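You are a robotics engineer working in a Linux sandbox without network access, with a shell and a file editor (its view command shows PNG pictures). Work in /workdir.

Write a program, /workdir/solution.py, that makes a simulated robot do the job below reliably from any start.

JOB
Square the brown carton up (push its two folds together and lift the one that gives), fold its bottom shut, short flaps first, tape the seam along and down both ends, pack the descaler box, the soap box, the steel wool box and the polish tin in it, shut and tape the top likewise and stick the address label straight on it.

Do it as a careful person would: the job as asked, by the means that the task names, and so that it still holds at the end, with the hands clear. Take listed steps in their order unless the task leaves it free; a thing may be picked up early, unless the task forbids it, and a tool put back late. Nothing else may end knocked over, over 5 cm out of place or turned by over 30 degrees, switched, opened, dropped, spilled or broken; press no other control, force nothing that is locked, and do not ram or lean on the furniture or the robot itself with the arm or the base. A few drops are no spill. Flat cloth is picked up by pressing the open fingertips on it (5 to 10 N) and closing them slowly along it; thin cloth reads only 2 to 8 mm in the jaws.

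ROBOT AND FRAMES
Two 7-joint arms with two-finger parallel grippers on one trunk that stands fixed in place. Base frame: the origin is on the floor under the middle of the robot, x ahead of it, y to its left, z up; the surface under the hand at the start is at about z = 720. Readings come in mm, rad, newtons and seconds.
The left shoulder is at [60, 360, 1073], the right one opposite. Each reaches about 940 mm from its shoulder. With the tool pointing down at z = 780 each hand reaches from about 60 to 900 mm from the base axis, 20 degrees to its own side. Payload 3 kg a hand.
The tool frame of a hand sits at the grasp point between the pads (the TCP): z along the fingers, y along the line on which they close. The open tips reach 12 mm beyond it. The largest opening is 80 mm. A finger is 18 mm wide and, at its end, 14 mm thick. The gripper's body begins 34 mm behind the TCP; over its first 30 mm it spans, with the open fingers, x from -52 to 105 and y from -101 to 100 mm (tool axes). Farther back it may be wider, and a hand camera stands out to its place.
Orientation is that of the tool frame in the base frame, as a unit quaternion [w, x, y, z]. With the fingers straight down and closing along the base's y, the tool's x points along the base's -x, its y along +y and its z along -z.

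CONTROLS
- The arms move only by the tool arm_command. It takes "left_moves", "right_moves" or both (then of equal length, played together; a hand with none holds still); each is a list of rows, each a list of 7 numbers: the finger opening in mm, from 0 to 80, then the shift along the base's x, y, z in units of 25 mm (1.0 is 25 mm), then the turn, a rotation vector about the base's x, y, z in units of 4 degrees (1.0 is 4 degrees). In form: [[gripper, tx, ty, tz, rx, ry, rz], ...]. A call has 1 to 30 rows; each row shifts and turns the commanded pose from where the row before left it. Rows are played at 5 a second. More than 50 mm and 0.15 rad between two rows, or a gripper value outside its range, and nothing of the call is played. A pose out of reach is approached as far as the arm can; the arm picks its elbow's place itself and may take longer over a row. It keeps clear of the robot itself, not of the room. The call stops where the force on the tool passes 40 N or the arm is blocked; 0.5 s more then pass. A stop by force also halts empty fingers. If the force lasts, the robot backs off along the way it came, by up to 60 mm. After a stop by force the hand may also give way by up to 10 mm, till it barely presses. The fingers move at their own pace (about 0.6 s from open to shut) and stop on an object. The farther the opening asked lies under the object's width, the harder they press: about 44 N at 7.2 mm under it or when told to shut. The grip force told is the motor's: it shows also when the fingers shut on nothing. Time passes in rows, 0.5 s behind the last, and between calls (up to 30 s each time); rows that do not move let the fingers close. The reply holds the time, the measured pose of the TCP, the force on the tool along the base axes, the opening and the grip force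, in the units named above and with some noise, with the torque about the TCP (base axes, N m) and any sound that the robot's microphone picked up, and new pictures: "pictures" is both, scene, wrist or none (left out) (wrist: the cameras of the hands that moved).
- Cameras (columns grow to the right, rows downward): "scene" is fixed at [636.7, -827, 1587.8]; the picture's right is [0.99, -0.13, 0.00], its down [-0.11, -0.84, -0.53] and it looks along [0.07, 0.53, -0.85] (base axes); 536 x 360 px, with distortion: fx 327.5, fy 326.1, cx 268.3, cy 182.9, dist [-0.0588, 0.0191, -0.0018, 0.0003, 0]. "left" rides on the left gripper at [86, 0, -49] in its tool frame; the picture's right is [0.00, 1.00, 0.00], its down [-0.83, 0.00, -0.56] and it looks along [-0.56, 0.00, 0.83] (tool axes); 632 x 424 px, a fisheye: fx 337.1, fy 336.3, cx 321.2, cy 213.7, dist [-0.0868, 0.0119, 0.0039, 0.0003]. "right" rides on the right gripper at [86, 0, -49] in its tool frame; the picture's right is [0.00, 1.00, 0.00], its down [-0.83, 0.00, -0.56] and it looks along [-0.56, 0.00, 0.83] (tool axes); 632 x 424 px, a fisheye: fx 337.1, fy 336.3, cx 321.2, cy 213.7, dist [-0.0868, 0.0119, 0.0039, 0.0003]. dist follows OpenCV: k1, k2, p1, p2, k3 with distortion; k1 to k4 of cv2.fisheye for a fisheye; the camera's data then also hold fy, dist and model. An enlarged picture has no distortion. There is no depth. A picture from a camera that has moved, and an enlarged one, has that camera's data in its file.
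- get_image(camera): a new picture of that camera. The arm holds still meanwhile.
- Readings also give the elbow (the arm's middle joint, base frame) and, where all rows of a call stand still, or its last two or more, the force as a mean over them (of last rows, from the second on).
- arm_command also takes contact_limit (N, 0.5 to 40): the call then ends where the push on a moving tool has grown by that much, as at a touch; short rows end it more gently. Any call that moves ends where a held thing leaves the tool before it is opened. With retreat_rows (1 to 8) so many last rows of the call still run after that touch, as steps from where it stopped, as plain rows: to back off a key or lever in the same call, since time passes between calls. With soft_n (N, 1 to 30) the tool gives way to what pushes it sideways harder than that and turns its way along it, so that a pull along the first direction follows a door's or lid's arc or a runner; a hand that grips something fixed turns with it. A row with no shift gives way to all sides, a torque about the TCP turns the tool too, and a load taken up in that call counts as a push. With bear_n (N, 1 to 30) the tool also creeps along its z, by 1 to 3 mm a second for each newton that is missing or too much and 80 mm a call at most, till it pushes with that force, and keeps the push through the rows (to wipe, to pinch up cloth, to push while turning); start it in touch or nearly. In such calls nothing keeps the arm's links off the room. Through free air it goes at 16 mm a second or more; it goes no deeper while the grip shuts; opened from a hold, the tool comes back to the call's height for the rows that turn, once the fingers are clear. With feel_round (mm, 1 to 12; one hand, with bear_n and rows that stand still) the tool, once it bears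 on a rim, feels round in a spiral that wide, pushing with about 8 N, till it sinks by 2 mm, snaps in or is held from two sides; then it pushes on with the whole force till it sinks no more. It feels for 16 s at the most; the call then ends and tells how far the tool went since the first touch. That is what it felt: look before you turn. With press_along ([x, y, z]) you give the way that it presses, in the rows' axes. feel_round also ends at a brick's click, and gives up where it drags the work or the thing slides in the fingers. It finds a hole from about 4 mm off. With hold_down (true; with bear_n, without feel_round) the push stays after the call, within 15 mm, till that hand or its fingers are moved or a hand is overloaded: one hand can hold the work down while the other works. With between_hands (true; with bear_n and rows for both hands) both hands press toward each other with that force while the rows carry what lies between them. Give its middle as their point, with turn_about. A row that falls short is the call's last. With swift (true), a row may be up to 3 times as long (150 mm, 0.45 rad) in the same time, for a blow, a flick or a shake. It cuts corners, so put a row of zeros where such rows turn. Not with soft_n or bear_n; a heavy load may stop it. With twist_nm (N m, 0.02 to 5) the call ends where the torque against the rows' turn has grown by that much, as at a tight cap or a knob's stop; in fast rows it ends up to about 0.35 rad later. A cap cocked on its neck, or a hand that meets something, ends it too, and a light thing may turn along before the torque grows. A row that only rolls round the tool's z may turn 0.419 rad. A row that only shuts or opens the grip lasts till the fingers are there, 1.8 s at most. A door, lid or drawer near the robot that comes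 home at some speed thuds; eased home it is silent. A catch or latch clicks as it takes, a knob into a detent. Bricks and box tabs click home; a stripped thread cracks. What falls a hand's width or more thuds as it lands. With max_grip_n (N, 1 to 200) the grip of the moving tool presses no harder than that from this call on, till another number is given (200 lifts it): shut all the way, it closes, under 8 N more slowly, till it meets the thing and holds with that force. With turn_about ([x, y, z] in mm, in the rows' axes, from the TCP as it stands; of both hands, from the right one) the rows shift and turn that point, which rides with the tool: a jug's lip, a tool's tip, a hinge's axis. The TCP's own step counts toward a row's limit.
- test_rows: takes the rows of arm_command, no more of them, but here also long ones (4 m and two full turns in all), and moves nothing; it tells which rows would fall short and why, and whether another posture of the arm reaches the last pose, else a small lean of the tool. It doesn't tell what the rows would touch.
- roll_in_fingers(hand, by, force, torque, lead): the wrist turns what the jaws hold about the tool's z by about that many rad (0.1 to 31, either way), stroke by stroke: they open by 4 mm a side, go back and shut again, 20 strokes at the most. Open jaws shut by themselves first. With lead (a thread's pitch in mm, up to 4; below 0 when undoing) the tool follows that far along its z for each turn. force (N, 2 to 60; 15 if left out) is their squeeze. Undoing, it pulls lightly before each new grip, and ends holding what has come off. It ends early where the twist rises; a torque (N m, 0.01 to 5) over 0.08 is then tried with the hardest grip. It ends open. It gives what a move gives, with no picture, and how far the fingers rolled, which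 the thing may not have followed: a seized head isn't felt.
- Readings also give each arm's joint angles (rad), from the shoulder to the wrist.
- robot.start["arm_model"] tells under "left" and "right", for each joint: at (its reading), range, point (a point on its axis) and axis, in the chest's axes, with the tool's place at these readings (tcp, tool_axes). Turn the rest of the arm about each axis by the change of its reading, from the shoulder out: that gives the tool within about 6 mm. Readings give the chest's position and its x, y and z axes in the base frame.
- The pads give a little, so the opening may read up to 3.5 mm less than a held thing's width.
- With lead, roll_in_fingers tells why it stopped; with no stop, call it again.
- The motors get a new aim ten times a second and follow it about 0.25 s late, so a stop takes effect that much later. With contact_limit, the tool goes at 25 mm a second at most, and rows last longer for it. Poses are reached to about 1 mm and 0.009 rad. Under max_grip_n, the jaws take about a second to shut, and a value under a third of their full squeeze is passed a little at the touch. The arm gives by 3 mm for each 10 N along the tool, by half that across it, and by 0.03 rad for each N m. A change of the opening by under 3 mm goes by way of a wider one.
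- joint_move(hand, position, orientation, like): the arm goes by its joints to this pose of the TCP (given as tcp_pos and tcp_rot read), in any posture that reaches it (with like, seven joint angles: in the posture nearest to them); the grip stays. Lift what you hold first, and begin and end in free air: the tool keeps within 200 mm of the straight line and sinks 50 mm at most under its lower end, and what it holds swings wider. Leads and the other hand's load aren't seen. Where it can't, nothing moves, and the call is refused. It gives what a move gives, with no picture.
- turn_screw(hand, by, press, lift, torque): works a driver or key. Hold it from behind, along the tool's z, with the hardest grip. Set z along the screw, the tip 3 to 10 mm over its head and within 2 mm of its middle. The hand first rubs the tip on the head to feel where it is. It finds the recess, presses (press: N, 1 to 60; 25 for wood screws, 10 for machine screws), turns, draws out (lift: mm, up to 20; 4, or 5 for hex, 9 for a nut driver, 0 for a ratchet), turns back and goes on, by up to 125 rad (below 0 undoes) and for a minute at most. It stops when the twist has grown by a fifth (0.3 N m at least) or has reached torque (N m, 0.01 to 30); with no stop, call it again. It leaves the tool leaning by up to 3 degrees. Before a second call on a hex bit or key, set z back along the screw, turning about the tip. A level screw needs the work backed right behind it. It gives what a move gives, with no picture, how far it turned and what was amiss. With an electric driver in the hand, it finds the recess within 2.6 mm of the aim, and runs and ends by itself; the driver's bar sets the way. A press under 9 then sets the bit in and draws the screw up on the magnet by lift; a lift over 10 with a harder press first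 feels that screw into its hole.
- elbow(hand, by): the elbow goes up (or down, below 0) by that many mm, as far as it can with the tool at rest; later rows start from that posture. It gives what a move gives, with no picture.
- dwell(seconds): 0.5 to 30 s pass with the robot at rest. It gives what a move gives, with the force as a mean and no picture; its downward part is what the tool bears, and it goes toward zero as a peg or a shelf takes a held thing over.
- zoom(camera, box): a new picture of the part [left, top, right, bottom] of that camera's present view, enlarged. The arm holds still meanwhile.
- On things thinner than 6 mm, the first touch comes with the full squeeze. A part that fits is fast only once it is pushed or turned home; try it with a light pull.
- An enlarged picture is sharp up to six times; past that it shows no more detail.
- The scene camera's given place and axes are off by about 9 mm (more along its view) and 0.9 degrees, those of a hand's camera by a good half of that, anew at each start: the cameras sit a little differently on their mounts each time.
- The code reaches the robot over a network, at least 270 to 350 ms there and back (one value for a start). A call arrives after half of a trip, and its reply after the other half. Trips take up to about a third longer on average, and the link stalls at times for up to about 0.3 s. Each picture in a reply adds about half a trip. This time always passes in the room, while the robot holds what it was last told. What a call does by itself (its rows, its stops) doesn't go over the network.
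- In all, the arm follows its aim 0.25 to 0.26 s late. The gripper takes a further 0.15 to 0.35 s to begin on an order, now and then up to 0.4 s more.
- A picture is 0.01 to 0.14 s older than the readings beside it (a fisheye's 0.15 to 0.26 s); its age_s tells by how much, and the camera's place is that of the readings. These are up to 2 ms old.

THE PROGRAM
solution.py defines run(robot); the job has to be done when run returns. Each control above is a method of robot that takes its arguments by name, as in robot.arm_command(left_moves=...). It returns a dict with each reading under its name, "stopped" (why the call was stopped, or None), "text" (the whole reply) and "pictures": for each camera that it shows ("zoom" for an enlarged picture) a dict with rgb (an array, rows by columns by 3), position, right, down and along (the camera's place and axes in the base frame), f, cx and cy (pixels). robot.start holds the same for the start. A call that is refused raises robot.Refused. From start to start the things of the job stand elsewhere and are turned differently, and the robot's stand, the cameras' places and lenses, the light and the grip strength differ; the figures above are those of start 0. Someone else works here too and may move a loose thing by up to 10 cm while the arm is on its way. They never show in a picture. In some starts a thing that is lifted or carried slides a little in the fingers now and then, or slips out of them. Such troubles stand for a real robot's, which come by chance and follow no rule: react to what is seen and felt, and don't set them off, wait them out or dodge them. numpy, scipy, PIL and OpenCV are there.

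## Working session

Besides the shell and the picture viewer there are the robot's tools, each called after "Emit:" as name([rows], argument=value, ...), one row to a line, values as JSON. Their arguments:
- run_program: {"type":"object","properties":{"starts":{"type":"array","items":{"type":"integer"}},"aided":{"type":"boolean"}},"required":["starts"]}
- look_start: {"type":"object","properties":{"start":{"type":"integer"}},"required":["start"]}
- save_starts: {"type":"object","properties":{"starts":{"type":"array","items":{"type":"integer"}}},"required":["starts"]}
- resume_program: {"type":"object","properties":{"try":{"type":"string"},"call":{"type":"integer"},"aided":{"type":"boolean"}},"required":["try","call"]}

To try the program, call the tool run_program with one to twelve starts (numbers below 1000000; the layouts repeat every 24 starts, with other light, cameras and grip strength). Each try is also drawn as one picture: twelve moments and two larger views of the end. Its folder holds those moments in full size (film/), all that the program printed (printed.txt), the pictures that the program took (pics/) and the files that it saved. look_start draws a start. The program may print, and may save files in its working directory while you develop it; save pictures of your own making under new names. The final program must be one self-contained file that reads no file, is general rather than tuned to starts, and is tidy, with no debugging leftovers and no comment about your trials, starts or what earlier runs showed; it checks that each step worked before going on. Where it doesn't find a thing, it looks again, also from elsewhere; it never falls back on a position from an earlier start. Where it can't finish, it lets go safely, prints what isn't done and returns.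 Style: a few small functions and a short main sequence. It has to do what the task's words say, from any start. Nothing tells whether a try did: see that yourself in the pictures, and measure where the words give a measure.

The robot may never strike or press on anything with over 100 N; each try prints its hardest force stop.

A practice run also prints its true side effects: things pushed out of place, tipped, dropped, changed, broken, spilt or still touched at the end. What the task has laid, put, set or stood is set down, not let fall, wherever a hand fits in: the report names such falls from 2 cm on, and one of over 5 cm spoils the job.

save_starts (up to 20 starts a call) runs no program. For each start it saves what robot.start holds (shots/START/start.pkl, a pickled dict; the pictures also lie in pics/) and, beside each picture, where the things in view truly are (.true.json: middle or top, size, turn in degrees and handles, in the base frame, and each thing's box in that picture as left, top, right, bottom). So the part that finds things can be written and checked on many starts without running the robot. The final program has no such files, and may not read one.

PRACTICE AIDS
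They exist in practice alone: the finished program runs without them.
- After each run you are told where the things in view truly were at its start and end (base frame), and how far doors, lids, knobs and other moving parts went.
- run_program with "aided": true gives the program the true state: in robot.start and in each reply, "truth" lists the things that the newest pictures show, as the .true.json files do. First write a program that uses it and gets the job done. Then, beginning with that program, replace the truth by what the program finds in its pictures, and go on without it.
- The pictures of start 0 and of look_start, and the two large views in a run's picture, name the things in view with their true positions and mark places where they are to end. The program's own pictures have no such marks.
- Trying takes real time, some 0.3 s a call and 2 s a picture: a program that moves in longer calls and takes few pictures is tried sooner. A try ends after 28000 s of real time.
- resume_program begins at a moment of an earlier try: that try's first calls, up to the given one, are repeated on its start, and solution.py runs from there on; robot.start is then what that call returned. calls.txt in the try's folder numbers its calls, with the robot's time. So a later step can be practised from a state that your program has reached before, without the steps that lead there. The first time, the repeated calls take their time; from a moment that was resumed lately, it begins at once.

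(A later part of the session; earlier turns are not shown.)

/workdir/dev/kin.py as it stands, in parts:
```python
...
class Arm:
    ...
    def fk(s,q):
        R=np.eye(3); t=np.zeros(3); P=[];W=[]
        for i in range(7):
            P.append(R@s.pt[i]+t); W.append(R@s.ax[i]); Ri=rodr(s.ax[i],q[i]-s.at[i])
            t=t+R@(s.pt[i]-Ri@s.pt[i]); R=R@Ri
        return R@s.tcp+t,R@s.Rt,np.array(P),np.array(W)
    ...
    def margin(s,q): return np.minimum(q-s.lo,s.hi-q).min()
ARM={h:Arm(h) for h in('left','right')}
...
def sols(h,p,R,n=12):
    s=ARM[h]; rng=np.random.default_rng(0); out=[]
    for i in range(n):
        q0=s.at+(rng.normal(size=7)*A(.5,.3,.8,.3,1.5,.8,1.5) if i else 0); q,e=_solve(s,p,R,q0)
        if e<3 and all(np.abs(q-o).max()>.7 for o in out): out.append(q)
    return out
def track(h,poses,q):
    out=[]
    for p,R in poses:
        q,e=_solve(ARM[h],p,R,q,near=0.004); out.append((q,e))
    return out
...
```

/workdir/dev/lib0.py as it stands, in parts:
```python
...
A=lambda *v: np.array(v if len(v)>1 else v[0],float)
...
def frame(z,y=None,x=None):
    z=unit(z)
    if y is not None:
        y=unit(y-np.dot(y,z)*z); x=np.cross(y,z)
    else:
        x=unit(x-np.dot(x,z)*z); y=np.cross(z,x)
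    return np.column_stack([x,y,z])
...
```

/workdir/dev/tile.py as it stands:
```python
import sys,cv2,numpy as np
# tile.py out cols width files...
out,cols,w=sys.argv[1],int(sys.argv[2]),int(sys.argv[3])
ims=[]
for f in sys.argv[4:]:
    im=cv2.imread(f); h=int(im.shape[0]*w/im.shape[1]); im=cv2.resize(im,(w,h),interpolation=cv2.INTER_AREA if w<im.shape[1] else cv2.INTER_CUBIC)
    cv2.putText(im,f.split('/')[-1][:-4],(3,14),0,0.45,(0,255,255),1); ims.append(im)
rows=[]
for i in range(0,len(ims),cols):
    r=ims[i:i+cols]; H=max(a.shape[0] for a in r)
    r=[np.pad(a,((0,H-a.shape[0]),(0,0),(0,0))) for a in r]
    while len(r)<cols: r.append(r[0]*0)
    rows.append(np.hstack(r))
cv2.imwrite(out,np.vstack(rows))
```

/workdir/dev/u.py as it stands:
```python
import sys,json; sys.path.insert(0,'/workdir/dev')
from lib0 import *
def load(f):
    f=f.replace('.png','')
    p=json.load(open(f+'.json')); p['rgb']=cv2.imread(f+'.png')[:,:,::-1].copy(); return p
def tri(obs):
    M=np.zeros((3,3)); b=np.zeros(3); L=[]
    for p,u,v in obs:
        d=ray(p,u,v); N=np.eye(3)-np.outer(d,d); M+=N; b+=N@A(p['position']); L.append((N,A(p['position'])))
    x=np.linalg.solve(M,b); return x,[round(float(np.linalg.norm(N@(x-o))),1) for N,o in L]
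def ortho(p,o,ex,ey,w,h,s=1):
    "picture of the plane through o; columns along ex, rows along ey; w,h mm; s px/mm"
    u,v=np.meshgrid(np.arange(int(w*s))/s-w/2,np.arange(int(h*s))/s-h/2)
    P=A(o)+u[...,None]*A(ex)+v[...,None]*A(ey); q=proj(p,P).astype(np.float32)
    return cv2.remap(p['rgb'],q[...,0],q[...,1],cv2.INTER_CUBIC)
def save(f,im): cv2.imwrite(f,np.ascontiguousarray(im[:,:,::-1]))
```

```bash
cd /workdir
python3 -c "
import sys; sys.path.insert(0,'dev')
from kin import *
def pose(yF,th,beta,cam,r=55):
    e=A(0,-np.cos(np.radians(th)),np.sin(np.radians(th))); z=np.cos(np.radians(beta))*X-np.sin(np.radians(beta))*e
    return A(475,yF,722)+r*e, frame(z,x=cam*e)
for yF in (-350,-500):
 for beta in (0,25):
  for cam in (-1,1):
    S=sols('right',*pose(yF,15,beta,cam))
    for q in S:
        T=track('right',[pose(yF,t,beta,cam) for t in range(15,136,8)],q)
        W=[ARM['right'].fk(q)[2] for q,e in T]
        print(yF,beta,cam,np.round(q,2).tolist(),'->',np.round(T[-1][0],2).tolist(),'err %.0f marg %.2f'%(max(e for q,e in T),min(ARM['right'].margin(q) for q,e in T)),W[0][4],W[-1][4],W[-1][3])
"
```

```text
-350 0 -1 [-1.02, 1.03, 0.39, 2.62, 2.38, 1.68, -2.39] -> [0.21, 0.73, -0.3, 2.76, 2.86, 1.88, -3.65] err 145 marg 0.00 [ 268.  -454.4  807.6] [ 281.6 -402.8  873.9] [ 328.1 -327.5 1256.6]
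-350 0 -1 [-1.84, -1.39, 2.56, 2.59, -2.24, 1.5, -0.88] -> [-1.42, -1.36, 2.45, 2.61, -2.09, 1.12, -3.04] err 0 marg 0.30 [ 268.  -331.6  787.4] [ 268.  -242.9  816.3] [  63.8  -33.5 1078.5]
-350 0 1 [0.72, 1.07, -0.41, 2.66, -2.64, 1.89, 1.88] -> [1.57, 1.23, -0.65, 2.62, -2.15, 1.27, 0.02] err 0 marg 0.19 [ 268.  -355.5  810.1] [ 268.  -247.6  821.6] [ 110.1  -40.1 1115.4]
-350 0 1 [-1.41, 1.23, 0.56, 2.58, 2.18, 1.39, 0.55] -> [-1.26, 1.31, 0.61, 2.66, 2.32, 1.55, -1.72] err 0 marg 0.34 [ 268.  -463.8  799.8] [ 268.  -381.7  813.3] [ 203.5 -652.9 1090. ]
-350 0 1 [1.55, -1.35, -2.52, 2.56, 2.09, 1.23, 0.46] -> [1.81, -1.36, -2.52, 2.65, 2.27, 1.49, -1.76] err 0 marg 0.34 [ 268.  -469.3  794.1] [ 268. -384.  810.] [ 182.6 -662.7 1073.2]
-350 25 -1 [-0.88, 0.83, 0.27, 2.55, 2.08, 1.39, -2.1] -> [0.05, 0.46, -0.19, 2.79, 2.86, 1.31, -3.65] err 212 marg 0.00 [ 306.4 -507.4  842.4] [ 311.4 -404.3  932.1] [ 272.4 -365.8 1321.1]
-350 25 -1 [1.47, -1.26, -2.36, 2.49, 1.8, 0.72, -2.34] -> [2.68, -0.33, -2.86, 2.81, 2.86, 1.12, -3.65] err 225 marg 0.00 [ 313.2 -524.6  834.3] [ 320.9 -401.   964.6] [ 229.3 -418.1 1346.1]
-350 25 1 [-1.06, 0.88, 0.4, 2.54, 2.02, 1.27, 0.99] -> [-1.43, 1.54, 0.76, 2.75, 2.72, 1.64, -2.06] err 0 marg 0.00 [ 308.  -511.4  841. ] [ 270.  -330.6  851.2] [ 159.9 -666.7 1022. ]
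-500 0 -1 [-1.13, 0.9, 0.25, 2.47, 2.19, 1.53, -2.12] -> [0.11, 0.85, -0.44, 2.7, 2.86, 1.98, -3.65] err 47 marg 0.00 [ 268.  -579.5  820.1] [ 268.1 -473.3  857.9] [ 348.6 -362.3 1225.9]
-500 0 -1 [-2.34, -1.54, 2.48, 2.52, -2.52, 1.87, -0.79] -> [-1.96, -1.43, 2.51, 2.64, -2.35, 1.62, -2.88] err 0 marg 0.18 [ 268.  -477.1  780.5] [ 268.  -385.1  805.1] [ 227.9  -80.8 1050.2]
-500 0 -1 [1.25, -1.3, -2.4, 2.4, 1.87, 0.91, -2.38] -> [2.29, -0.4, -2.86, 2.72, 2.44, 1.29, -3.65] err 194 marg 0.00 [ 268.  -599.   811.2] [ 310.3 -512.3  954.6] [ 206.8 -492.3 1333. ]
-500 0 1 [0.51, 1.31, -0.63, 2.55, -2.85, 2.02, 2.08] -> [1.12, 1.39, -0.63, 2.65, -2.39, 1.66, 0.22] err 0 marg 0.00 [ 268.  -492.1  799.5] [ 268.  -386.9  808.1] [ 243.5  -90.  1064. ]
-500 0 1 [-1.47, 1.02, 0.49, 2.44, 2.05, 1.3, 0.9] -> [-1.54, 1.1, 0.62, 2.6, 2.14, 1.28, -1.43] err 0 marg 0.43 [ 268.  -588.3  816.8] [ 268.  -513.7  831.3] [ 115.7 -670.5 1157.7]
-500 0 1 [1.26, -1.3, -2.4, 2.41, 1.87, 0.92, 0.76] -> [1.36, -1.28, -2.42, 2.57, 2.04, 1.05, -1.54] err 0 marg 0.43 [ 268.  -599.   811.3] [ 268.  -521.5  824.7] [  45.3 -684.8 1104. ]
-500 25 -1 [-1.38, 0.9, 0.45, 2.33, 1.66, 1.12, -1.88] -> [0.06, 0.53, -0.42, 2.75, 2.86, 1.36, -3.65] err 112 marg 0.00 [ 298.7 -639.3  846. ] [ 304.7 -469.   925.9] [ 286.1 -379.3 1307.9]
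-500 25 -1 [1.26, -1.25, -2.3, 2.34, 1.32, 0.63, -1.84] -> [2.47, -0.28, -2.86, 2.78, 2.86, 1.03, -3.65] err 172 marg 0.00 [ 297.2 -636.   846.2] [ 321.9 -465.1  981.8] [ 201.4 -444.2 1355.1]
-500 25 -1 [-0.45, 0.86, -0.35, 2.37, 2.03, 1.72, -1.74] -> [0.06, 0.53, -0.42, 2.75, 2.86, 1.36, -3.65] err 112 marg 0.00 [ 293.9 -628.8  846.1] [ 304.7 -469.   925.9] [ 286.1 -379.3 1307.9]
-500 25 1 [-1.27, 0.87, 0.36, 2.33, 1.7, 1.19, 1.27] -> [-1.79, 1.29, 0.82, 2.7, 2.67, 1.17, -1.91] err 0 marg 0.07 [ 298.4 -638.8  846.1] [ 275.  -476.6  862.6] [  48.1 -684.7 1106.5]
```

```bash
cd /workdir; ls; cat dev/lib0.py; ls dev runs | head -80
```

```text
dev
pics
runs
shots
solution.py
start0
view
import numpy as np, cv2, pickle
from scipy.spatial.transform import Rotation as Rot
np.set_printoptions(precision=1,suppress=True,linewidth=200)
A=lambda *v: np.array(v if len(v)>1 else v[0],float)
def unit(v): v=np.asarray(v,float); return v/np.linalg.norm(v)
def rot(axis,deg): return Rot.from_rotvec(unit(axis)*np.radians(deg)).as_matrix()
def frame(z,y=None,x=None):
    z=unit(z)
    if y is not None:
        y=unit(y-np.dot(y,z)*z); x=np.cross(y,z)
    else:
        x=unit(x-np.dot(x,z)*z); y=np.cross(z,x)
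    return np.column_stack([x,y,z])
X,Y,Z=np.eye(3)
DOWN=frame(-Z,Y)
class Bot:
    def __init__(s,robot):
        s.r=robot; s.last=robot.start; s.grip={h:min(80,max(0,robot.start.get(h+'_opening',80))) for h in('left','right')}; s.n=0
        s.st=dict(robot.start)
    def upd(s,r):
        s.n+=1; s.last=r; s.st.update(r); return r
    def pos(s,h): return A(s.st[h+'_tcp_pos'])
    def R(s,h):
        q=s.st[h+'_tcp_rot']; return Rot.from_quat([q[1],q[2],q[3],q[0]]).as_matrix()
    def F(s,h): return A(s.st[h+'_contact_force'])
    def M(s,h): return A(s.st[h+'_moment'])
    def q(s,h): return A(s.st[h+'_joint angles'])
    def gap(s,h): return s.st[h+'_opening']
    def follow(s,paths,step=45,astep=0.14,tail=0,**kw):
        "paths: hand -> list of (pos,R,grip), equal length"
        rows={h:[] for h in paths}; cur={h:(s.pos(h),s.R(h)) for h in paths}
        for i in range(len(next(iter(paths.values())))):
            d={}
            for h,P in paths.items():
                p,R,g=P[i]; p=cur[h][0] if p is None else A(p); R=cur[h][1] if R is None else R
                if g is not None: s.grip[h]=g
                d[h]=(p-cur[h][0],Rot.from_matrix(R@cur[h][1].T).as_rotvec()); cur[h]=(p,R)
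            n=max(1,*[int(np.ceil(max(np.linalg.norm(a)/step,np.linalg.norm(b)/astep))) for a,b in d.values()])
            for h,(a,b) in d.items(): rows[h]+=[[float(s.grip[h]),*(a/n/25).tolist(),*(np.degrees(b)/n/4).tolist()]]*n
        for h in rows: rows[h]+=[[float(s.grip[h]),0,0,0,0,0,0]]*tail
        N=len(next(iter(rows.values())))
        for i in range(0,N,30):
            k=dict(kw)
            if i+30<N: k.pop('pictures',None)
            r=s.upd(s.r.arm_command(**{h+'_moves':v[i:i+30] for h,v in rows.items()},**k))
            if r['stopped']: print('  STOP',s.n,r['stopped'][:110]); break
            ex=r['text'].split('chest axes')[1].split('\n')[1:]
            if ex: print('  TXT',s.n,ex)
        if not r['stopped'] and 'bear_n' not in kw:
            for h in cur:
                e=np.linalg.norm(cur[h][0]-s.pos(h)); a=np.degrees(Rot.from_matrix(cur[h][1]@s.R(h).T).magnitude())
                if e>6 or a>3: print('  SHORT',s.n,h,round(e),round(a),np.round(s.q(h),2).tolist())
        return r
    def move(s,h,p=None,R=None,g=None,**kw): return s.follow({h:[(p,R,g)]},**kw)
    def by(s,h,d,**kw): return s.move(h,s.pos(h)+A(d),**kw)
    def jmove(s,h,p,R,**kw):
        q=Rot.from_matrix(R).as_quat()
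        return s.upd(s.r.joint_move(hand=h,position=[float(v) for v in p],orientation=[q[3],q[0],q[1],q[2]],**kw))
    def img(s,c):
        r=s.r.get_image(camera=c); s.upd(r); return r['pictures'][c]
    def zoom(s,c,box):
        r=s.r.zoom(camera=c,box=[int(v) for v in box]); s.upd(r); return r['pictures']['zoom']
    def show(s,tag='',hands=('left','right')):
        for h in hands: print(f'[{s.n}] {tag} {h[0]} p',s.pos(h),'F',s.F(h),'M',np.round(s.M(h),2).tolist(),'gap',s.gap(h),'q',np.round(s.q(h),2).tolist())
    def look(s,h,target,d,dist,x=None,go=True):
        "camera looking along d at target from dist; x: rough picture-up direction"
        d=unit(d); up=unit(x-np.dot(x,d)*d); down=-up; right=np.cross(down,d)
        Rc=np.column_stack([right,down,d]); Tc=np.column_stack([[0,1,0],unit([-.8267,0,-.5626]),unit([-.5626,0,.8267])])
        R=Rc@Tc.T; p=A(target)-d*dist-R@A(86,0,-49)
        if go: s.move(h,p,R)
        return p,R
def ray(p,u,v):
    x,y=(u-p['cx'])/p['f'],(v-p['cy'])/p.get('fy',p['f'])
    if p.get('model')=='fisheye':
        rd=np.hypot(x,y); k=p['dist']; t=rd
        for _ in range(20): t=rd/(1+k[0]*t**2+k[1]*t**4+k[2]*t**6+k[3]*t**8)
        sc=np.sin(t)/max(rd,1e-9); d=(x*sc,y*sc,np.cos(t))
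    elif p.get('model')=='radial':
        x,y=cv2.undistortPoints(np.array([[[x,y]]],float),np.eye(3),np.array(p['dist'],float))[0,0]; d=(x,y,1)
    else: d=(x,y,1)
    return unit(d[0]*A(p['right'])+d[1]*A(p['down'])+d[2]*A(p['along']))
def onz(p,u,v,z):
    d=ray(p,u,v); o=A(p['position']); return o+d*(z-o[2])/d[2]
def proj(p,P):
    P=np.asarray(P,float)-A(p['position']); x,y,z=P@A(p['right']),P@A(p['down']),P@A(p['along'])
    if p.get('model')=='fisheye':
        r=np.maximum(np.hypot(x,y),1e-9); t=np.arctan2(r,z); k=p['dist']; sc=t*(1+k[0]*t**2+k[1]*t**4+k[2]*t**6+k[3]*t**8)/r; x,y=x*sc,y*sc
    else:
        x,y=x/z,y/z
        if p.get('model')=='radial':
            k=p['dist']; r2=x*x+y*y; f=1+k[0]*r2+k[1]*r2**2; x,y=x*f+2*k[2]*x*y+k[3]*(r2+2*x*x),y*f+k[2]*(r2+2*y*y)+2*k[3]*x*y
    return np.stack([p['cx']+p['f']*x,p['cy']+p.get('fy',p['f'])*y],-1)
def truth(r): return {t['name']:t for t in r.get('truth',[])}
def brief(r,keys=('carton',)):
    out=[]
    for n,t in truth(r).items():
        if not any(k in n for k in keys) or 'inside' in n: continue
        s=n.replace('brown carton','C').replace(' flap','').replace('bottom','B').replace('top','T')
        out.append(f"{s}={t['now']:.0f}" if 'now' in t else f"{s}@{[int(v) for v in t['centre']]} yaw {t.get('yaw')} tilt {t.get('tilt')}")
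    print('   T:','; '.join(out))
def part(b,n):
    t=truth(b.last).get('brown carton '+n if n else 'brown carton'); return None if t is None else t.get('now',t['centre'])
def wall(b):
    for n in ('left wall','right wall','back wall'):
        a=part(b,n)
        if a is not None: return a if n!='back wall' else round(180-a,1)
dev:
e1.py
kin.py
lib0.py
mont.py
stat.py
tile.py
u.py

runs:
002_start1
004_start0
005_start0
006_start0
007_start21
008_start21
009_start21
010_start21
011_start21
012_start21
013_start21
014_start21
015_start21
016_start21
017_start21
```

```bash
cd /workdir; cat dev/kin.py dev/u.py dev/tile.py dev/mont.py; cat dev/e1.py; cat shots/21/*.true.json | head -150; ls shots/21 shots/21/pics
```

```text
import sys,pickle; sys.path.insert(0,'/workdir/dev')
from lib0 import *
_s=pickle.load(open('/workdir/shots/0/start.pkl','rb'))
def rodr(a,t):
    K=np.array([[0,-a[2],a[1]],[a[2],0,-a[0]],[-a[1],a[0],0]]); return np.eye(3)+np.sin(t)*K+(1-np.cos(t))*K@K
class Arm:
    def __init__(s,h):
        m=_s['arm_model'][h]; s.h=h; s.at=A(m['at']); s.lo,s.hi=A(m['range']).T; s.pt=A(m['point'])+A(0,0,1073); s.ax=[unit(a) for a in m['axis']]
        s.tcp=A(m['tcp'])+A(0,0,1073); s.Rt=A(m['tool_axes']).T
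    def fk(s,q):
        R=np.eye(3); t=np.zeros(3); P=[];W=[]
        for i in range(7):
            P.append(R@s.pt[i]+t); W.append(R@s.ax[i]); Ri=rodr(s.ax[i],q[i]-s.at[i])
            t=t+R@(s.pt[i]-Ri@s.pt[i]); R=R@Ri
        return R@s.tcp+t,R@s.Rt,np.array(P),np.array(W)
    def ik(s,p,R,q0=None,it=80):
        q=(s.at if q0 is None else A(q0)).copy(); mid=(s.lo+s.hi)/2; half=(s.hi-s.lo)/2
        for k in range(it):
            x,Rx,P,W=s.fk(q); e=np.r_[(A(p)-x)/300,Rot.from_matrix(R@Rx.T).as_rotvec()]
            if np.abs(e).max()<1e-3 and k>8: break
            J=np.vstack([np.cross(W,x-P).T/300,W.T]); w=np.ones(7)
            for _ in range(2):
                Jw=J*w; Ji=Jw.T@np.linalg.inv(Jw@Jw.T+1e-3*np.eye(6)); g=-0.15*((q-mid)/half)**7*(k<it-15)
                dq=w*(Ji@e+(np.eye(7)-Ji@Jw)@g); w=np.where(((q<=s.lo)&(dq<0))|((q>=s.hi)&(dq>0)),0,w)
            q=np.clip(q+dq*min(1,0.3/max(np.abs(dq).max(),1e-9)),s.lo,s.hi)
        x,Rx,P,W=s.fk(q)
        return q,np.linalg.norm(A(p)-x)+300*np.linalg.norm(Rot.from_matrix(R@Rx.T).as_rotvec())
    def any(s,p,R,n=8):
        rng=np.random.default_rng(0); best=(None,1e9)
        for i in range(n):
            q0=s.at+(rng.normal(size=7)*A(.4,.3,.6,.3,1.2,.8,1.2) if i else 0); q,e=s.ik(p,R,np.clip(q0,s.lo,s.hi))
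            if e<best[1]: best=(q,e)
            if e<2: break
        return best
    def margin(s,q): return np.minimum(q-s.lo,s.hi-q).min()
ARM={h:Arm(h) for h in('left','right')}
from scipy.optimize import least_squares
def _solve(s,p,R,q0,w=0.02,near=0):
    mid=(s.lo+s.hi)/2; half=(s.hi-s.lo)/2; q0=np.clip(q0,s.lo+1e-3,s.hi-1e-3)
    def f(q):
        x,Rx,P,W=s.fk(q); return np.r_[(x-A(p))/300,Rot.from_matrix(Rx@R.T).as_rotvec(),w*((q-mid)/half)**5*0.3,near*(q-q0)]
    def j(q):
        x,Rx,P,W=s.fk(q); return np.vstack([np.cross(W,x-P).T/300,W.T,np.diag(w*1.5*((q-mid)/half)**4/half),near*np.eye(7)])
    r=least_squares(f,q0,j,bounds=(s.lo,s.hi),max_nfev=60); e=r.fun
    return r.x,300*(np.linalg.norm(e[:3])+np.linalg.norm(e[3:6]))
def sols(h,p,R,n=12):
    s=ARM[h]; rng=np.random.default_rng(0); out=[]
    for i in range(n):
        q0=s.at+(rng.normal(size=7)*A(.5,.3,.8,.3,1.5,.8,1.5) if i else 0); q,e=_solve(s,p,R,q0)
        if e<3 and all(np.abs(q-o).max()>.7 for o in out): out.append(q)
    return out
def track(h,poses,q):
    out=[]
    for p,R in poses:
        q,e=_solve(ARM[h],p,R,q,near=0.004); out.append((q,e))
    return out
def ps(h,p,R,tag=''):
    S=sols(h,p,R); print(tag,h,A(p),'NONE' if not S else '')
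    for q in S: print('     ',np.round(q,2).tolist(),'margin %.2f'%ARM[h].margin(q),'elbow',ARM[h].fk(q)[2][3])
import sys,json; sys.path.insert(0,'/workdir/dev')
from lib0 import *
def load(f):
    f=f.replace('.png','')
    p=json.load(open(f+'.json')); p['rgb']=cv2.imread(f+'.png')[:,:,::-1].copy(); return p
def tri(obs):
    M=np.zeros((3,3)); b=np.zeros(3); L=[]
    for p,u,v in obs:
        d=ray(p,u,v); N=np.eye(3)-np.outer(d,d); M+=N; b+=N@A(p['position']); L.append((N,A(p['position'])))
    x=np.linalg.solve(M,b); return x,[round(float(np.linalg.norm(N@(x-o))),1) for N,o in L]
def ortho(p,o,ex,ey,w,h,s=1):
    "picture of the plane through o; columns along ex, rows along ey; w,h mm; s px/mm"
    u,v=np.meshgrid(np.arange(int(w*s))/s-w/2,np.arange(int(h*s))/s-h/2)
    P=A(o)+u[...,None]*A(ex)+v[...,None]*A(ey); q=proj(p,P).astype(np.float32)
    return cv2.remap(p['rgb'],q[...,0],q[...,1],cv2.INTER_CUBIC)
def save(f,im): cv2.imwrite(f,np.ascontiguousarray(im[:,:,::-1]))
import sys,cv2,numpy as np
# tile.py out cols width files...
out,cols,w=sys.argv[1],int(sys.argv[2]),int(sys.argv[3])
ims=[]
for f in sys.argv[4:]:
    im=cv2.imread(f); h=int(im.shape[0]*w/im.shape[1]); im=cv2.resize(im,(w,h),interpolation=cv2.INTER_AREA if w<im.shape[1] else cv2.INTER_CUBIC)
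    cv2.putText(im,f.split('/')[-1][:-4],(3,14),0,0.45,(0,255,255),1); ims.append(im)
rows=[]
for i in range(0,len(ims),cols):
    r=ims[i:i+cols]; H=max(a.shape[0] for a in r)
    r=[np.pad(a,((0,H-a.shape[0]),(0,0),(0,0))) for a in r]
    while len(r)<cols: r.append(r[0]*0)
    rows.append(np.hstack(r))
cv2.imwrite(out,np.vstack(rows))
import pickle,numpy as np,cv2,sys
cam=sys.argv[1]; ids=[int(a) for a in sys.argv[3:]]
ims=[]
for i in ids:
    s=pickle.load(open(f'shots/{i}/start.pkl','rb'))
    im=s['pictures'][cam]['rgb'][:,:,::-1].copy()
    im=cv2.resize(im,(536,360))
    cv2.putText(im,str(i),(5,20),0,0.7,(0,255,255),2)
    ims.append(im)
while len(ims)%3: ims.append(ims[0]*0)
cv2.imwrite(sys.argv[2],np.vstack([np.hstack(ims[i:i+3]) for i in range(0,len(ims),3)]))
def run(robot):
    b=Bot(robot); h='right'; l='left'
    F=A(575,-353,722)
    def P(a):
        r=np.interp(a,(19,70,100),(170,170,150)); dz=np.interp(a,(19,70,95),(4,4,12))
        a=np.radians(a); e=A(0,-np.cos(a),np.sin(a)); n=A(0,-np.sin(a),-np.cos(a))
        return F+r*e+2*n+A(0,-8,dz)
    def go(a0,a1):
        b.follow({h:[(P(a),None,0) for a in np.linspace(a0,a1,abs(a1-a0)//7+2)[1:]]},step=15,tail=8,pictures='scene'); print(a1,'->',wall(b),b.F(h),b.F(l),np.round(b.M(l),2).tolist())
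    b.by(h,(0,-5,5))
    seq=[130,100,65,90,65,100,65]
    for a0,a1 in zip(seq,seq[1:]): go(a0,a1)
    b.upd(robot.dwell(seconds=20)); b.img('scene'); print('later',wall(b))
    # flap test: right bottom flap, pushed inward
    b.move(h,(490,-420,830)); 
    H=A(548,-355,0)
    def Q(a,r=68):
        a=np.radians(a); return H+A(-r*np.cos(a),r*np.sin(a),0)+A(-np.sin(a),-np.cos(a),0)*8+A(0,0,815)
    R=frame(rot(Z,50)@X,y=Z)
    b.move(h,(450,-420,830)); b.move(h,Q(0)+A(0,-15,0),frame(A(.5,.85,-.15),y=Z),pictures='both'); brief(b.last)
    def fl(a0,a1):
        b.follow({h:[(Q(a),None,0) for a in np.linspace(a0,a1,abs(a1-a0)//7+2)[1:]]},step=15,tail=8,pictures='both'); print(a1,'->',part(b,'right bottom flap'),wall(b),b.F(h),np.round(b.M(h),2).tolist())
    seq=[0,30,-5,60,-5,85,-5]
    for a0,a1 in zip(seq,seq[1:]): fl(a0,a1)
shots/21:
pics
start.pkl

shots/21/pics:
000_left.json
000_left.png
000_left.true.json
000_right.json
000_right.png
000_right.true.json
000_scene.json
000_scene.png
000_scene.true.jsoncat: 'shots/21/*.true.json': No such file or directory
```

```bash
cd /workdir; cat shots/21/pics/000_scene.true.json | python3 -c "
import json,sys
d=json.load(sys.stdin)
for t in d if isinstance(d,list) else d['things']: print(t)
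"; ls view; cat runs/017_start21/calls.txt | cut -c1-150 | head -50; nproc; free -g
```

```text
{'name': 'brown carton', 'centre': [710.0, -250.0, 722.0], 'size': [240.0, 101.0, 4.0], 'yaw': -90.0, 'tilt': 0, 'foot_top_z': [720.0, 723.0]}
{'name': 'descaler box', 'centre': [735.0, 70.0, 751.0], 'size': [95.0, 45.0, 50.0], 'yaw': 0.0, 'tilt': 0, 'foot_top_z': [726.0, 776.0], 'box': [157, 209, 189, 253]}
{'name': 'brown carton inside', 'top': [665.0, -250.0, 808.0], 'size': [228.0, 158.0], 'yaw': -90.0}
{'name': 'soap box', 'centre': [625.0, 70.0, 742.0], 'size': [85.0, 54.0, 32.0], 'yaw': 0.0, 'tilt': 0, 'foot_top_z': [726.0, 758.0], 'box': [171, 252, 203, 290]}
{'name': 'steel wool box', 'centre': [735.0, -22.0, 747.0], 'size': [90.0, 50.0, 42.0], 'yaw': 0.0, 'tilt': 0, 'foot_top_z': [726.0, 768.0], 'box': [193, 198, 224, 240]}
{'name': 'polish tin', 'centre': [625.0, -22.0, 741.0], 'size': [54.0, 54.0, 31.0], 'yaw': -90.0, 'tilt': 0, 'foot_top_z': [726.0, 757.0], 'box': [211, 248, 234, 272]}
{'name': 'address label', 'centre': [884.0, 25.0, 795.0], 'size': [76.0, 114.0, 0.0], 'yaw': -90.0, 'tilt': 0, 'foot_top_z': [794.0, 796.0], 'box': [149, 142, 190, 192]}
{'name': 'brown carton back bottom flap', 'centre': [616.0, -420.0, 732.0], 'handles': [[581.0, -459.0, 732.0]], 'moves': 'turns', 'axis': [0.0, -1.0, 0.0], 'pivot': [659.0, -420.0, 732.0], 'now': 0.0, 'shut_open': [90.0, 0.0], 'box': [322, 187, 399, 241]}
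{'name': 'brown carton back wall', 'centre': [710.0, -420.0, 732.0], 'moves': 'turns', 'axis': [-1.0, 0.0, 0.0], 'pivot': [710.0, -540.0, 730.0], 'now': 178.0, 'shut_open': [90.0, 0.0], 'box': [306, 146, 397, 211]}
{'name': 'grey board', 'centre': [680.0, 25.0, 723.0], 'size': [170.0, 220.0, 6.0], 'yaw': -90.0, 'tilt': 0, 'foot_top_z': [720.0, 726.0], 'box': [155, 197, 245, 292]}
{'name': 'brown carton front bottom flap', 'centre': [616.0, -250.0, 722.0], 'handles': [[581.0, -211.0, 722.0]], 'moves': 'turns', 'axis': [0.0, 1.0, 0.0], 'pivot': [659.0, -250.0, 722.0], 'now': 0.0, 'shut_open': [90.0, 0.0], 'box': [262, 211, 358, 265]}
{'name': 'brown carton left bottom flap', 'centre': [620.0, -215.0, 729.0], 'handles': [[585.0, -242.0, 730.0]], 'moves': 'turns', 'axis': [0.0, -1.0, 0.03], 'pivot': [663.0, -215.0, 729.0], 'now': 0.0, 'shut_open': [90.0, 0.0], 'box': [260, 210, 333, 264]}
{'name': 'brown carton left wall', 'centre': [710.0, -215.0, 729.0], 'moves': 'turns', 'axis': [-1.0, 0.0, 0.0], 'pivot': [710.0, -300.0, 730.0], 'now': 2.0, 'shut_open': [90.0, 0.0], 'box': [246, 177, 321, 233]}
{'name': 'brown carton back top flap', 'centre': [804.0, -420.0, 732.0], 'handles': [[839.0, -420.0, 732.0]], 'moves': 'turns', 'axis': [0.0, 1.0, 0.0], 'pivot': [761.0, -420.0, 732.0], 'now': 0.0, 'shut_open': [90.0, 0.0], 'box': [295, 120, 387, 175]}
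{'name': 'orange t-shirt', 'centre': [678.0, 315.0, 751.0], 'corners': [[733.0, 410.0, 776.0], [566.0, 410.0, 744.0], [606.0, 179.0, 730.0], [769.0, 221.0, 726.0]], 'top_z': 796.0, 'box': [34, 235, 131, 349]}
{'name': 'brown carton front top flap', 'centre': [804.0, -250.0, 722.0], 'handles': [[839.0, -250.0, 722.0]], 'moves': 'turns', 'axis': [0.0, -1.0, 0.0], 'pivot': [761.0, -250.0, 722.0], 'now': 0.0, 'shut_open': [90.0, 0.0], 'box': [237, 148, 307, 192]}
a.png
1 1.9 s arm_command
2 4.9 s arm_command
3 6.8 s arm_command
4 8.4 s dwell
5 10.7 s arm_command
6 12.9 s arm_command
7 15.1 s arm_command
8 18.7 s arm_command
9 21.1 s arm_command
10 23.2 s arm_command
11 24.7 s arm_command
12 26.1 s arm_command
13 27.4 s arm_command
14 28.8 s arm_command
15 30.2 s arm_command
16 31.8 s arm_command
17 33.5 s arm_command
18 35.1 s arm_command
19 36.6 s arm_command
20 38.2 s arm_command
21 39.8 s arm_command
22 41.4 s arm_command
23 43.0 s arm_command
24 44.6 s arm_command
25 46.2 s arm_command
26 47.8 s arm_command
27 49.3 s arm_command
28 50.9 s arm_command
29 52.5 s arm_command
30 54.1 s arm_command
31 55.6 s arm_command
32 57.2 s arm_command
33 58.8 s arm_command
34 60.4 s arm_command
35 63.0 s arm_command
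36 65.6 s arm_command
37 68.4 s arm_command
38 71.4 s arm_command
39 74.3 s arm_command
40 77.3 s arm_command
41 80.3 s arm_command
42 83.7 s arm_command
43 84.1 s get_image
44 84.6 s get_image
45 87.6 s arm_command
46 90.8 s arm_command
47 93.8 s arm_command
48 96.8 s arm_command
49 99.7 s arm_command
50 101.9 s arm_command
2
               total        used        free      shared  buff/cache   available
Mem:               3           0           3           0           0           3
Swap:              0           0           0
```

View /workdir/start0/pics/000_scene.png

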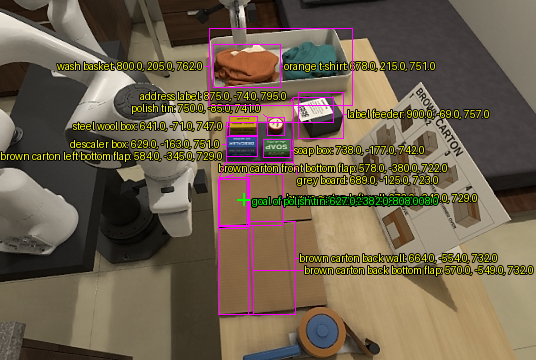

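```bash
cd /workdir; for r in runs/00[2-6]*; do echo $r; ls $r/pics | grep png | tr '\n' ' '; echo; done; python3 - <<'E'
import json
for c in ('right','left','scene'):
    d=json.load(open(f'shots/21/pics/000_{c}.true.json'))
    for t in (d if isinstance(d,list) else d['things']):
        if 'carton' not in t['name']: print(c,t)
E
```

```text
runs/002_start1
000_left.png 000_right.png 000_scene.png 
runs/004_start0
000_left.png 000_right.png 000_scene.png 001_zoom.png 002_zoom.png 003_zoom.png 004_zoom.png 005_zoom.png 006_zoom.png 
runs/005_start0
000_left.png 000_right.png 000_scene.png 002_zoom.png 003_right.png 006_right.png 007_zoom.png 011_zoom.png 015_zoom.png 019_zoom.png 025_zoom.png 
runs/006_start0
000_left.png 000_right.png 000_scene.png 002_right.png 003_zoom.png 004_zoom.png 005_zoom.png 009_right.png 019_zoom.png 
right {'name': 'descaler box', 'centre': [735.0, 70.0, 751.0], 'size': [95.0, 45.0, 50.0], 'yaw': 0.0, 'tilt': 0, 'foot_top_z': [726.0, 776.0], 'box': [577, 195, 626, 265]}
right {'name': 'soap box', 'centre': [625.0, 70.0, 742.0], 'size': [85.0, 54.0, 32.0], 'yaw': 0.0, 'tilt': 0, 'foot_top_z': [726.0, 758.0], 'box': [594, 128, 646, 198]}
right {'name': 'steel wool box', 'centre': [735.0, -22.0, 747.0], 'size': [90.0, 50.0, 42.0], 'yaw': 0.0, 'tilt': 0, 'foot_top_z': [726.0, 768.0], 'box': [539, 195, 594, 266]}
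right {'name': 'polish tin', 'centre': [625.0, -22.0, 741.0], 'size': [54.0, 54.0, 31.0], 'yaw': -90.0, 'tilt': 0, 'foot_top_z': [726.0, 757.0], 'box': [567, 134, 609, 186]}
right {'name': 'address label', 'centre': [884.0, 25.0, 795.0], 'size': [76.0, 114.0, 0.0], 'yaw': -90.0, 'tilt': 0, 'foot_top_z': [794.0, 796.0], 'box': [534, 290, 588, 340]}
right {'name': 'grey board', 'centre': [680.0, 25.0, 723.0], 'size': [170.0, 220.0, 6.0], 'yaw': -90.0, 'tilt': 0, 'foot_top_z': [720.0, 726.0], 'box': [522, 100, 641, 251]}
right {'name': 'orange t-shirt', 'centre': [678.0, 315.0, 751.0], 'corners': [[733.0, 410.0, 776.0], [566.0, 410.0, 744.0], [606.0, 179.0, 730.0], [769.0, 221.0, 726.0]], 'top_z': 796.0, 'box': [641, 179, 671, 267]}
left {'name': 'descaler box', 'centre': [735.0, 70.0, 751.0], 'size': [95.0, 45.0, 50.0], 'yaw': 0.0, 'tilt': 0, 'foot_top_z': [726.0, 776.0], 'box': [293, 235, 338, 317]}
left {'name': 'soap box', 'centre': [625.0, 70.0, 742.0], 'size': [85.0, 54.0, 32.0], 'yaw': 0.0, 'tilt': 0, 'foot_top_z': [726.0, 758.0], 'box': [284, 146, 345, 235]}
left {'name': 'steel wool box', 'centre': [735.0, -22.0, 747.0], 'size': [90.0, 50.0, 42.0], 'yaw': 0.0, 'tilt': 0, 'foot_top_z': [726.0, 768.0], 'box': [208, 232, 268, 310]}
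left {'name': 'polish tin', 'centre': [625.0, -22.0, 741.0], 'size': [54.0, 54.0, 31.0], 'yaw': -90.0, 'tilt': 0, 'foot_top_z': [726.0, 757.0], 'box': [198, 161, 254, 221]}
left {'name': 'address label', 'centre': [884.0, 25.0, 795.0], 'size': [76.0, 114.0, 0.0], 'yaw': -90.0, 'tilt': 0, 'foot_top_z': [794.0, 796.0], 'box': [254, 346, 313, 386]}
left {'name': 'grey board', 'centre': [680.0, 25.0, 723.0], 'size': [170.0, 220.0, 6.0], 'yaw': -90.0, 'tilt': 0, 'foot_top_z': [720.0, 726.0], 'box': [189, 132, 356, 291]}
left {'name': 'orange t-shirt', 'centre': [678.0, 315.0, 751.0], 'corners': [[733.0, 410.0, 776.0], [566.0, 410.0, 744.0], [606.0, 179.0, 730.0], [769.0, 221.0, 726.0]], 'top_z': 796.0, 'box': [423, 151, 595, 329]}
scene {'name': 'descaler box', 'centre': [735.0, 70.0, 751.0], 'size': [95.0, 45.0, 50.0], 'yaw': 0.0, 'tilt': 0, 'foot_top_z': [726.0, 776.0], 'box': [157, 209, 189, 253]}
scene {'name': 'soap box', 'centre': [625.0, 70.0, 742.0], 'size': [85.0, 54.0, 32.0], 'yaw': 0.0, 'tilt': 0, 'foot_top_z': [726.0, 758.0], 'box': [171, 252, 203, 290]}
scene {'name': 'steel wool box', 'centre': [735.0, -22.0, 747.0], 'size': [90.0, 50.0, 42.0], 'yaw': 0.0, 'tilt': 0, 'foot_top_z': [726.0, 768.0], 'box': [193, 198, 224, 240]}
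scene {'name': 'polish tin', 'centre': [625.0, -22.0, 741.0], 'size': [54.0, 54.0, 31.0], 'yaw': -90.0, 'tilt': 0, 'foot_top_z': [726.0, 757.0], 'box': [211, 248, 234, 272]}
scene {'name': 'address label', 'centre': [884.0, 25.0, 795.0], 'size': [76.0, 114.0, 0.0], 'yaw': -90.0, 'tilt': 0, 'foot_top_z': [794.0, 796.0], 'box': [149, 142, 190, 192]}
scene {'name': 'grey board', 'centre': [680.0, 25.0, 723.0], 'size': [170.0, 220.0, 6.0], 'yaw': -90.0, 'tilt': 0, 'foot_top_z': [720.0, 726.0], 'box': [155, 197, 245, 292]}
scene {'name': 'orange t-shirt', 'centre': [678.0, 315.0, 751.0], 'corners': [[733.0, 410.0, 776.0], [566.0, 410.0, 744.0], [606.0, 179.0, 730.0], [769.0, 221.0, 726.0]], 'top_z': 796.0, 'box': [34, 235, 131, 349]}
```

```bash
cd /workdir; python3 dev/tile.py view/a.png 3 560 runs/005_start0/pics/007_zoom.png runs/005_start0/pics/011_zoom.png runs/005_start0/pics/015_zoom.png runs/005_start0/pics/019_zoom.png runs/005_start0/pics/025_zoom.png runs/006_start0/pics/019_zoom.png; grep -h -i "gun" -r shots/*/pics/*.true.json | head -3 | cut -c1-100; python3 - <<'E'
import json,glob
for s in range(24):
  for c in ('right','left','scene'):
    d=json.load(open(f'/workdir/shots/{s}/pics/000_{c}.true.json'))
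    g=[t for t in (d if isinstance(d,list) else d['things']) if 'gun' in t['name'] or 'tape' in t['name']]
    if g: print(s,c,g); break
E
```

```text
(no output)
```

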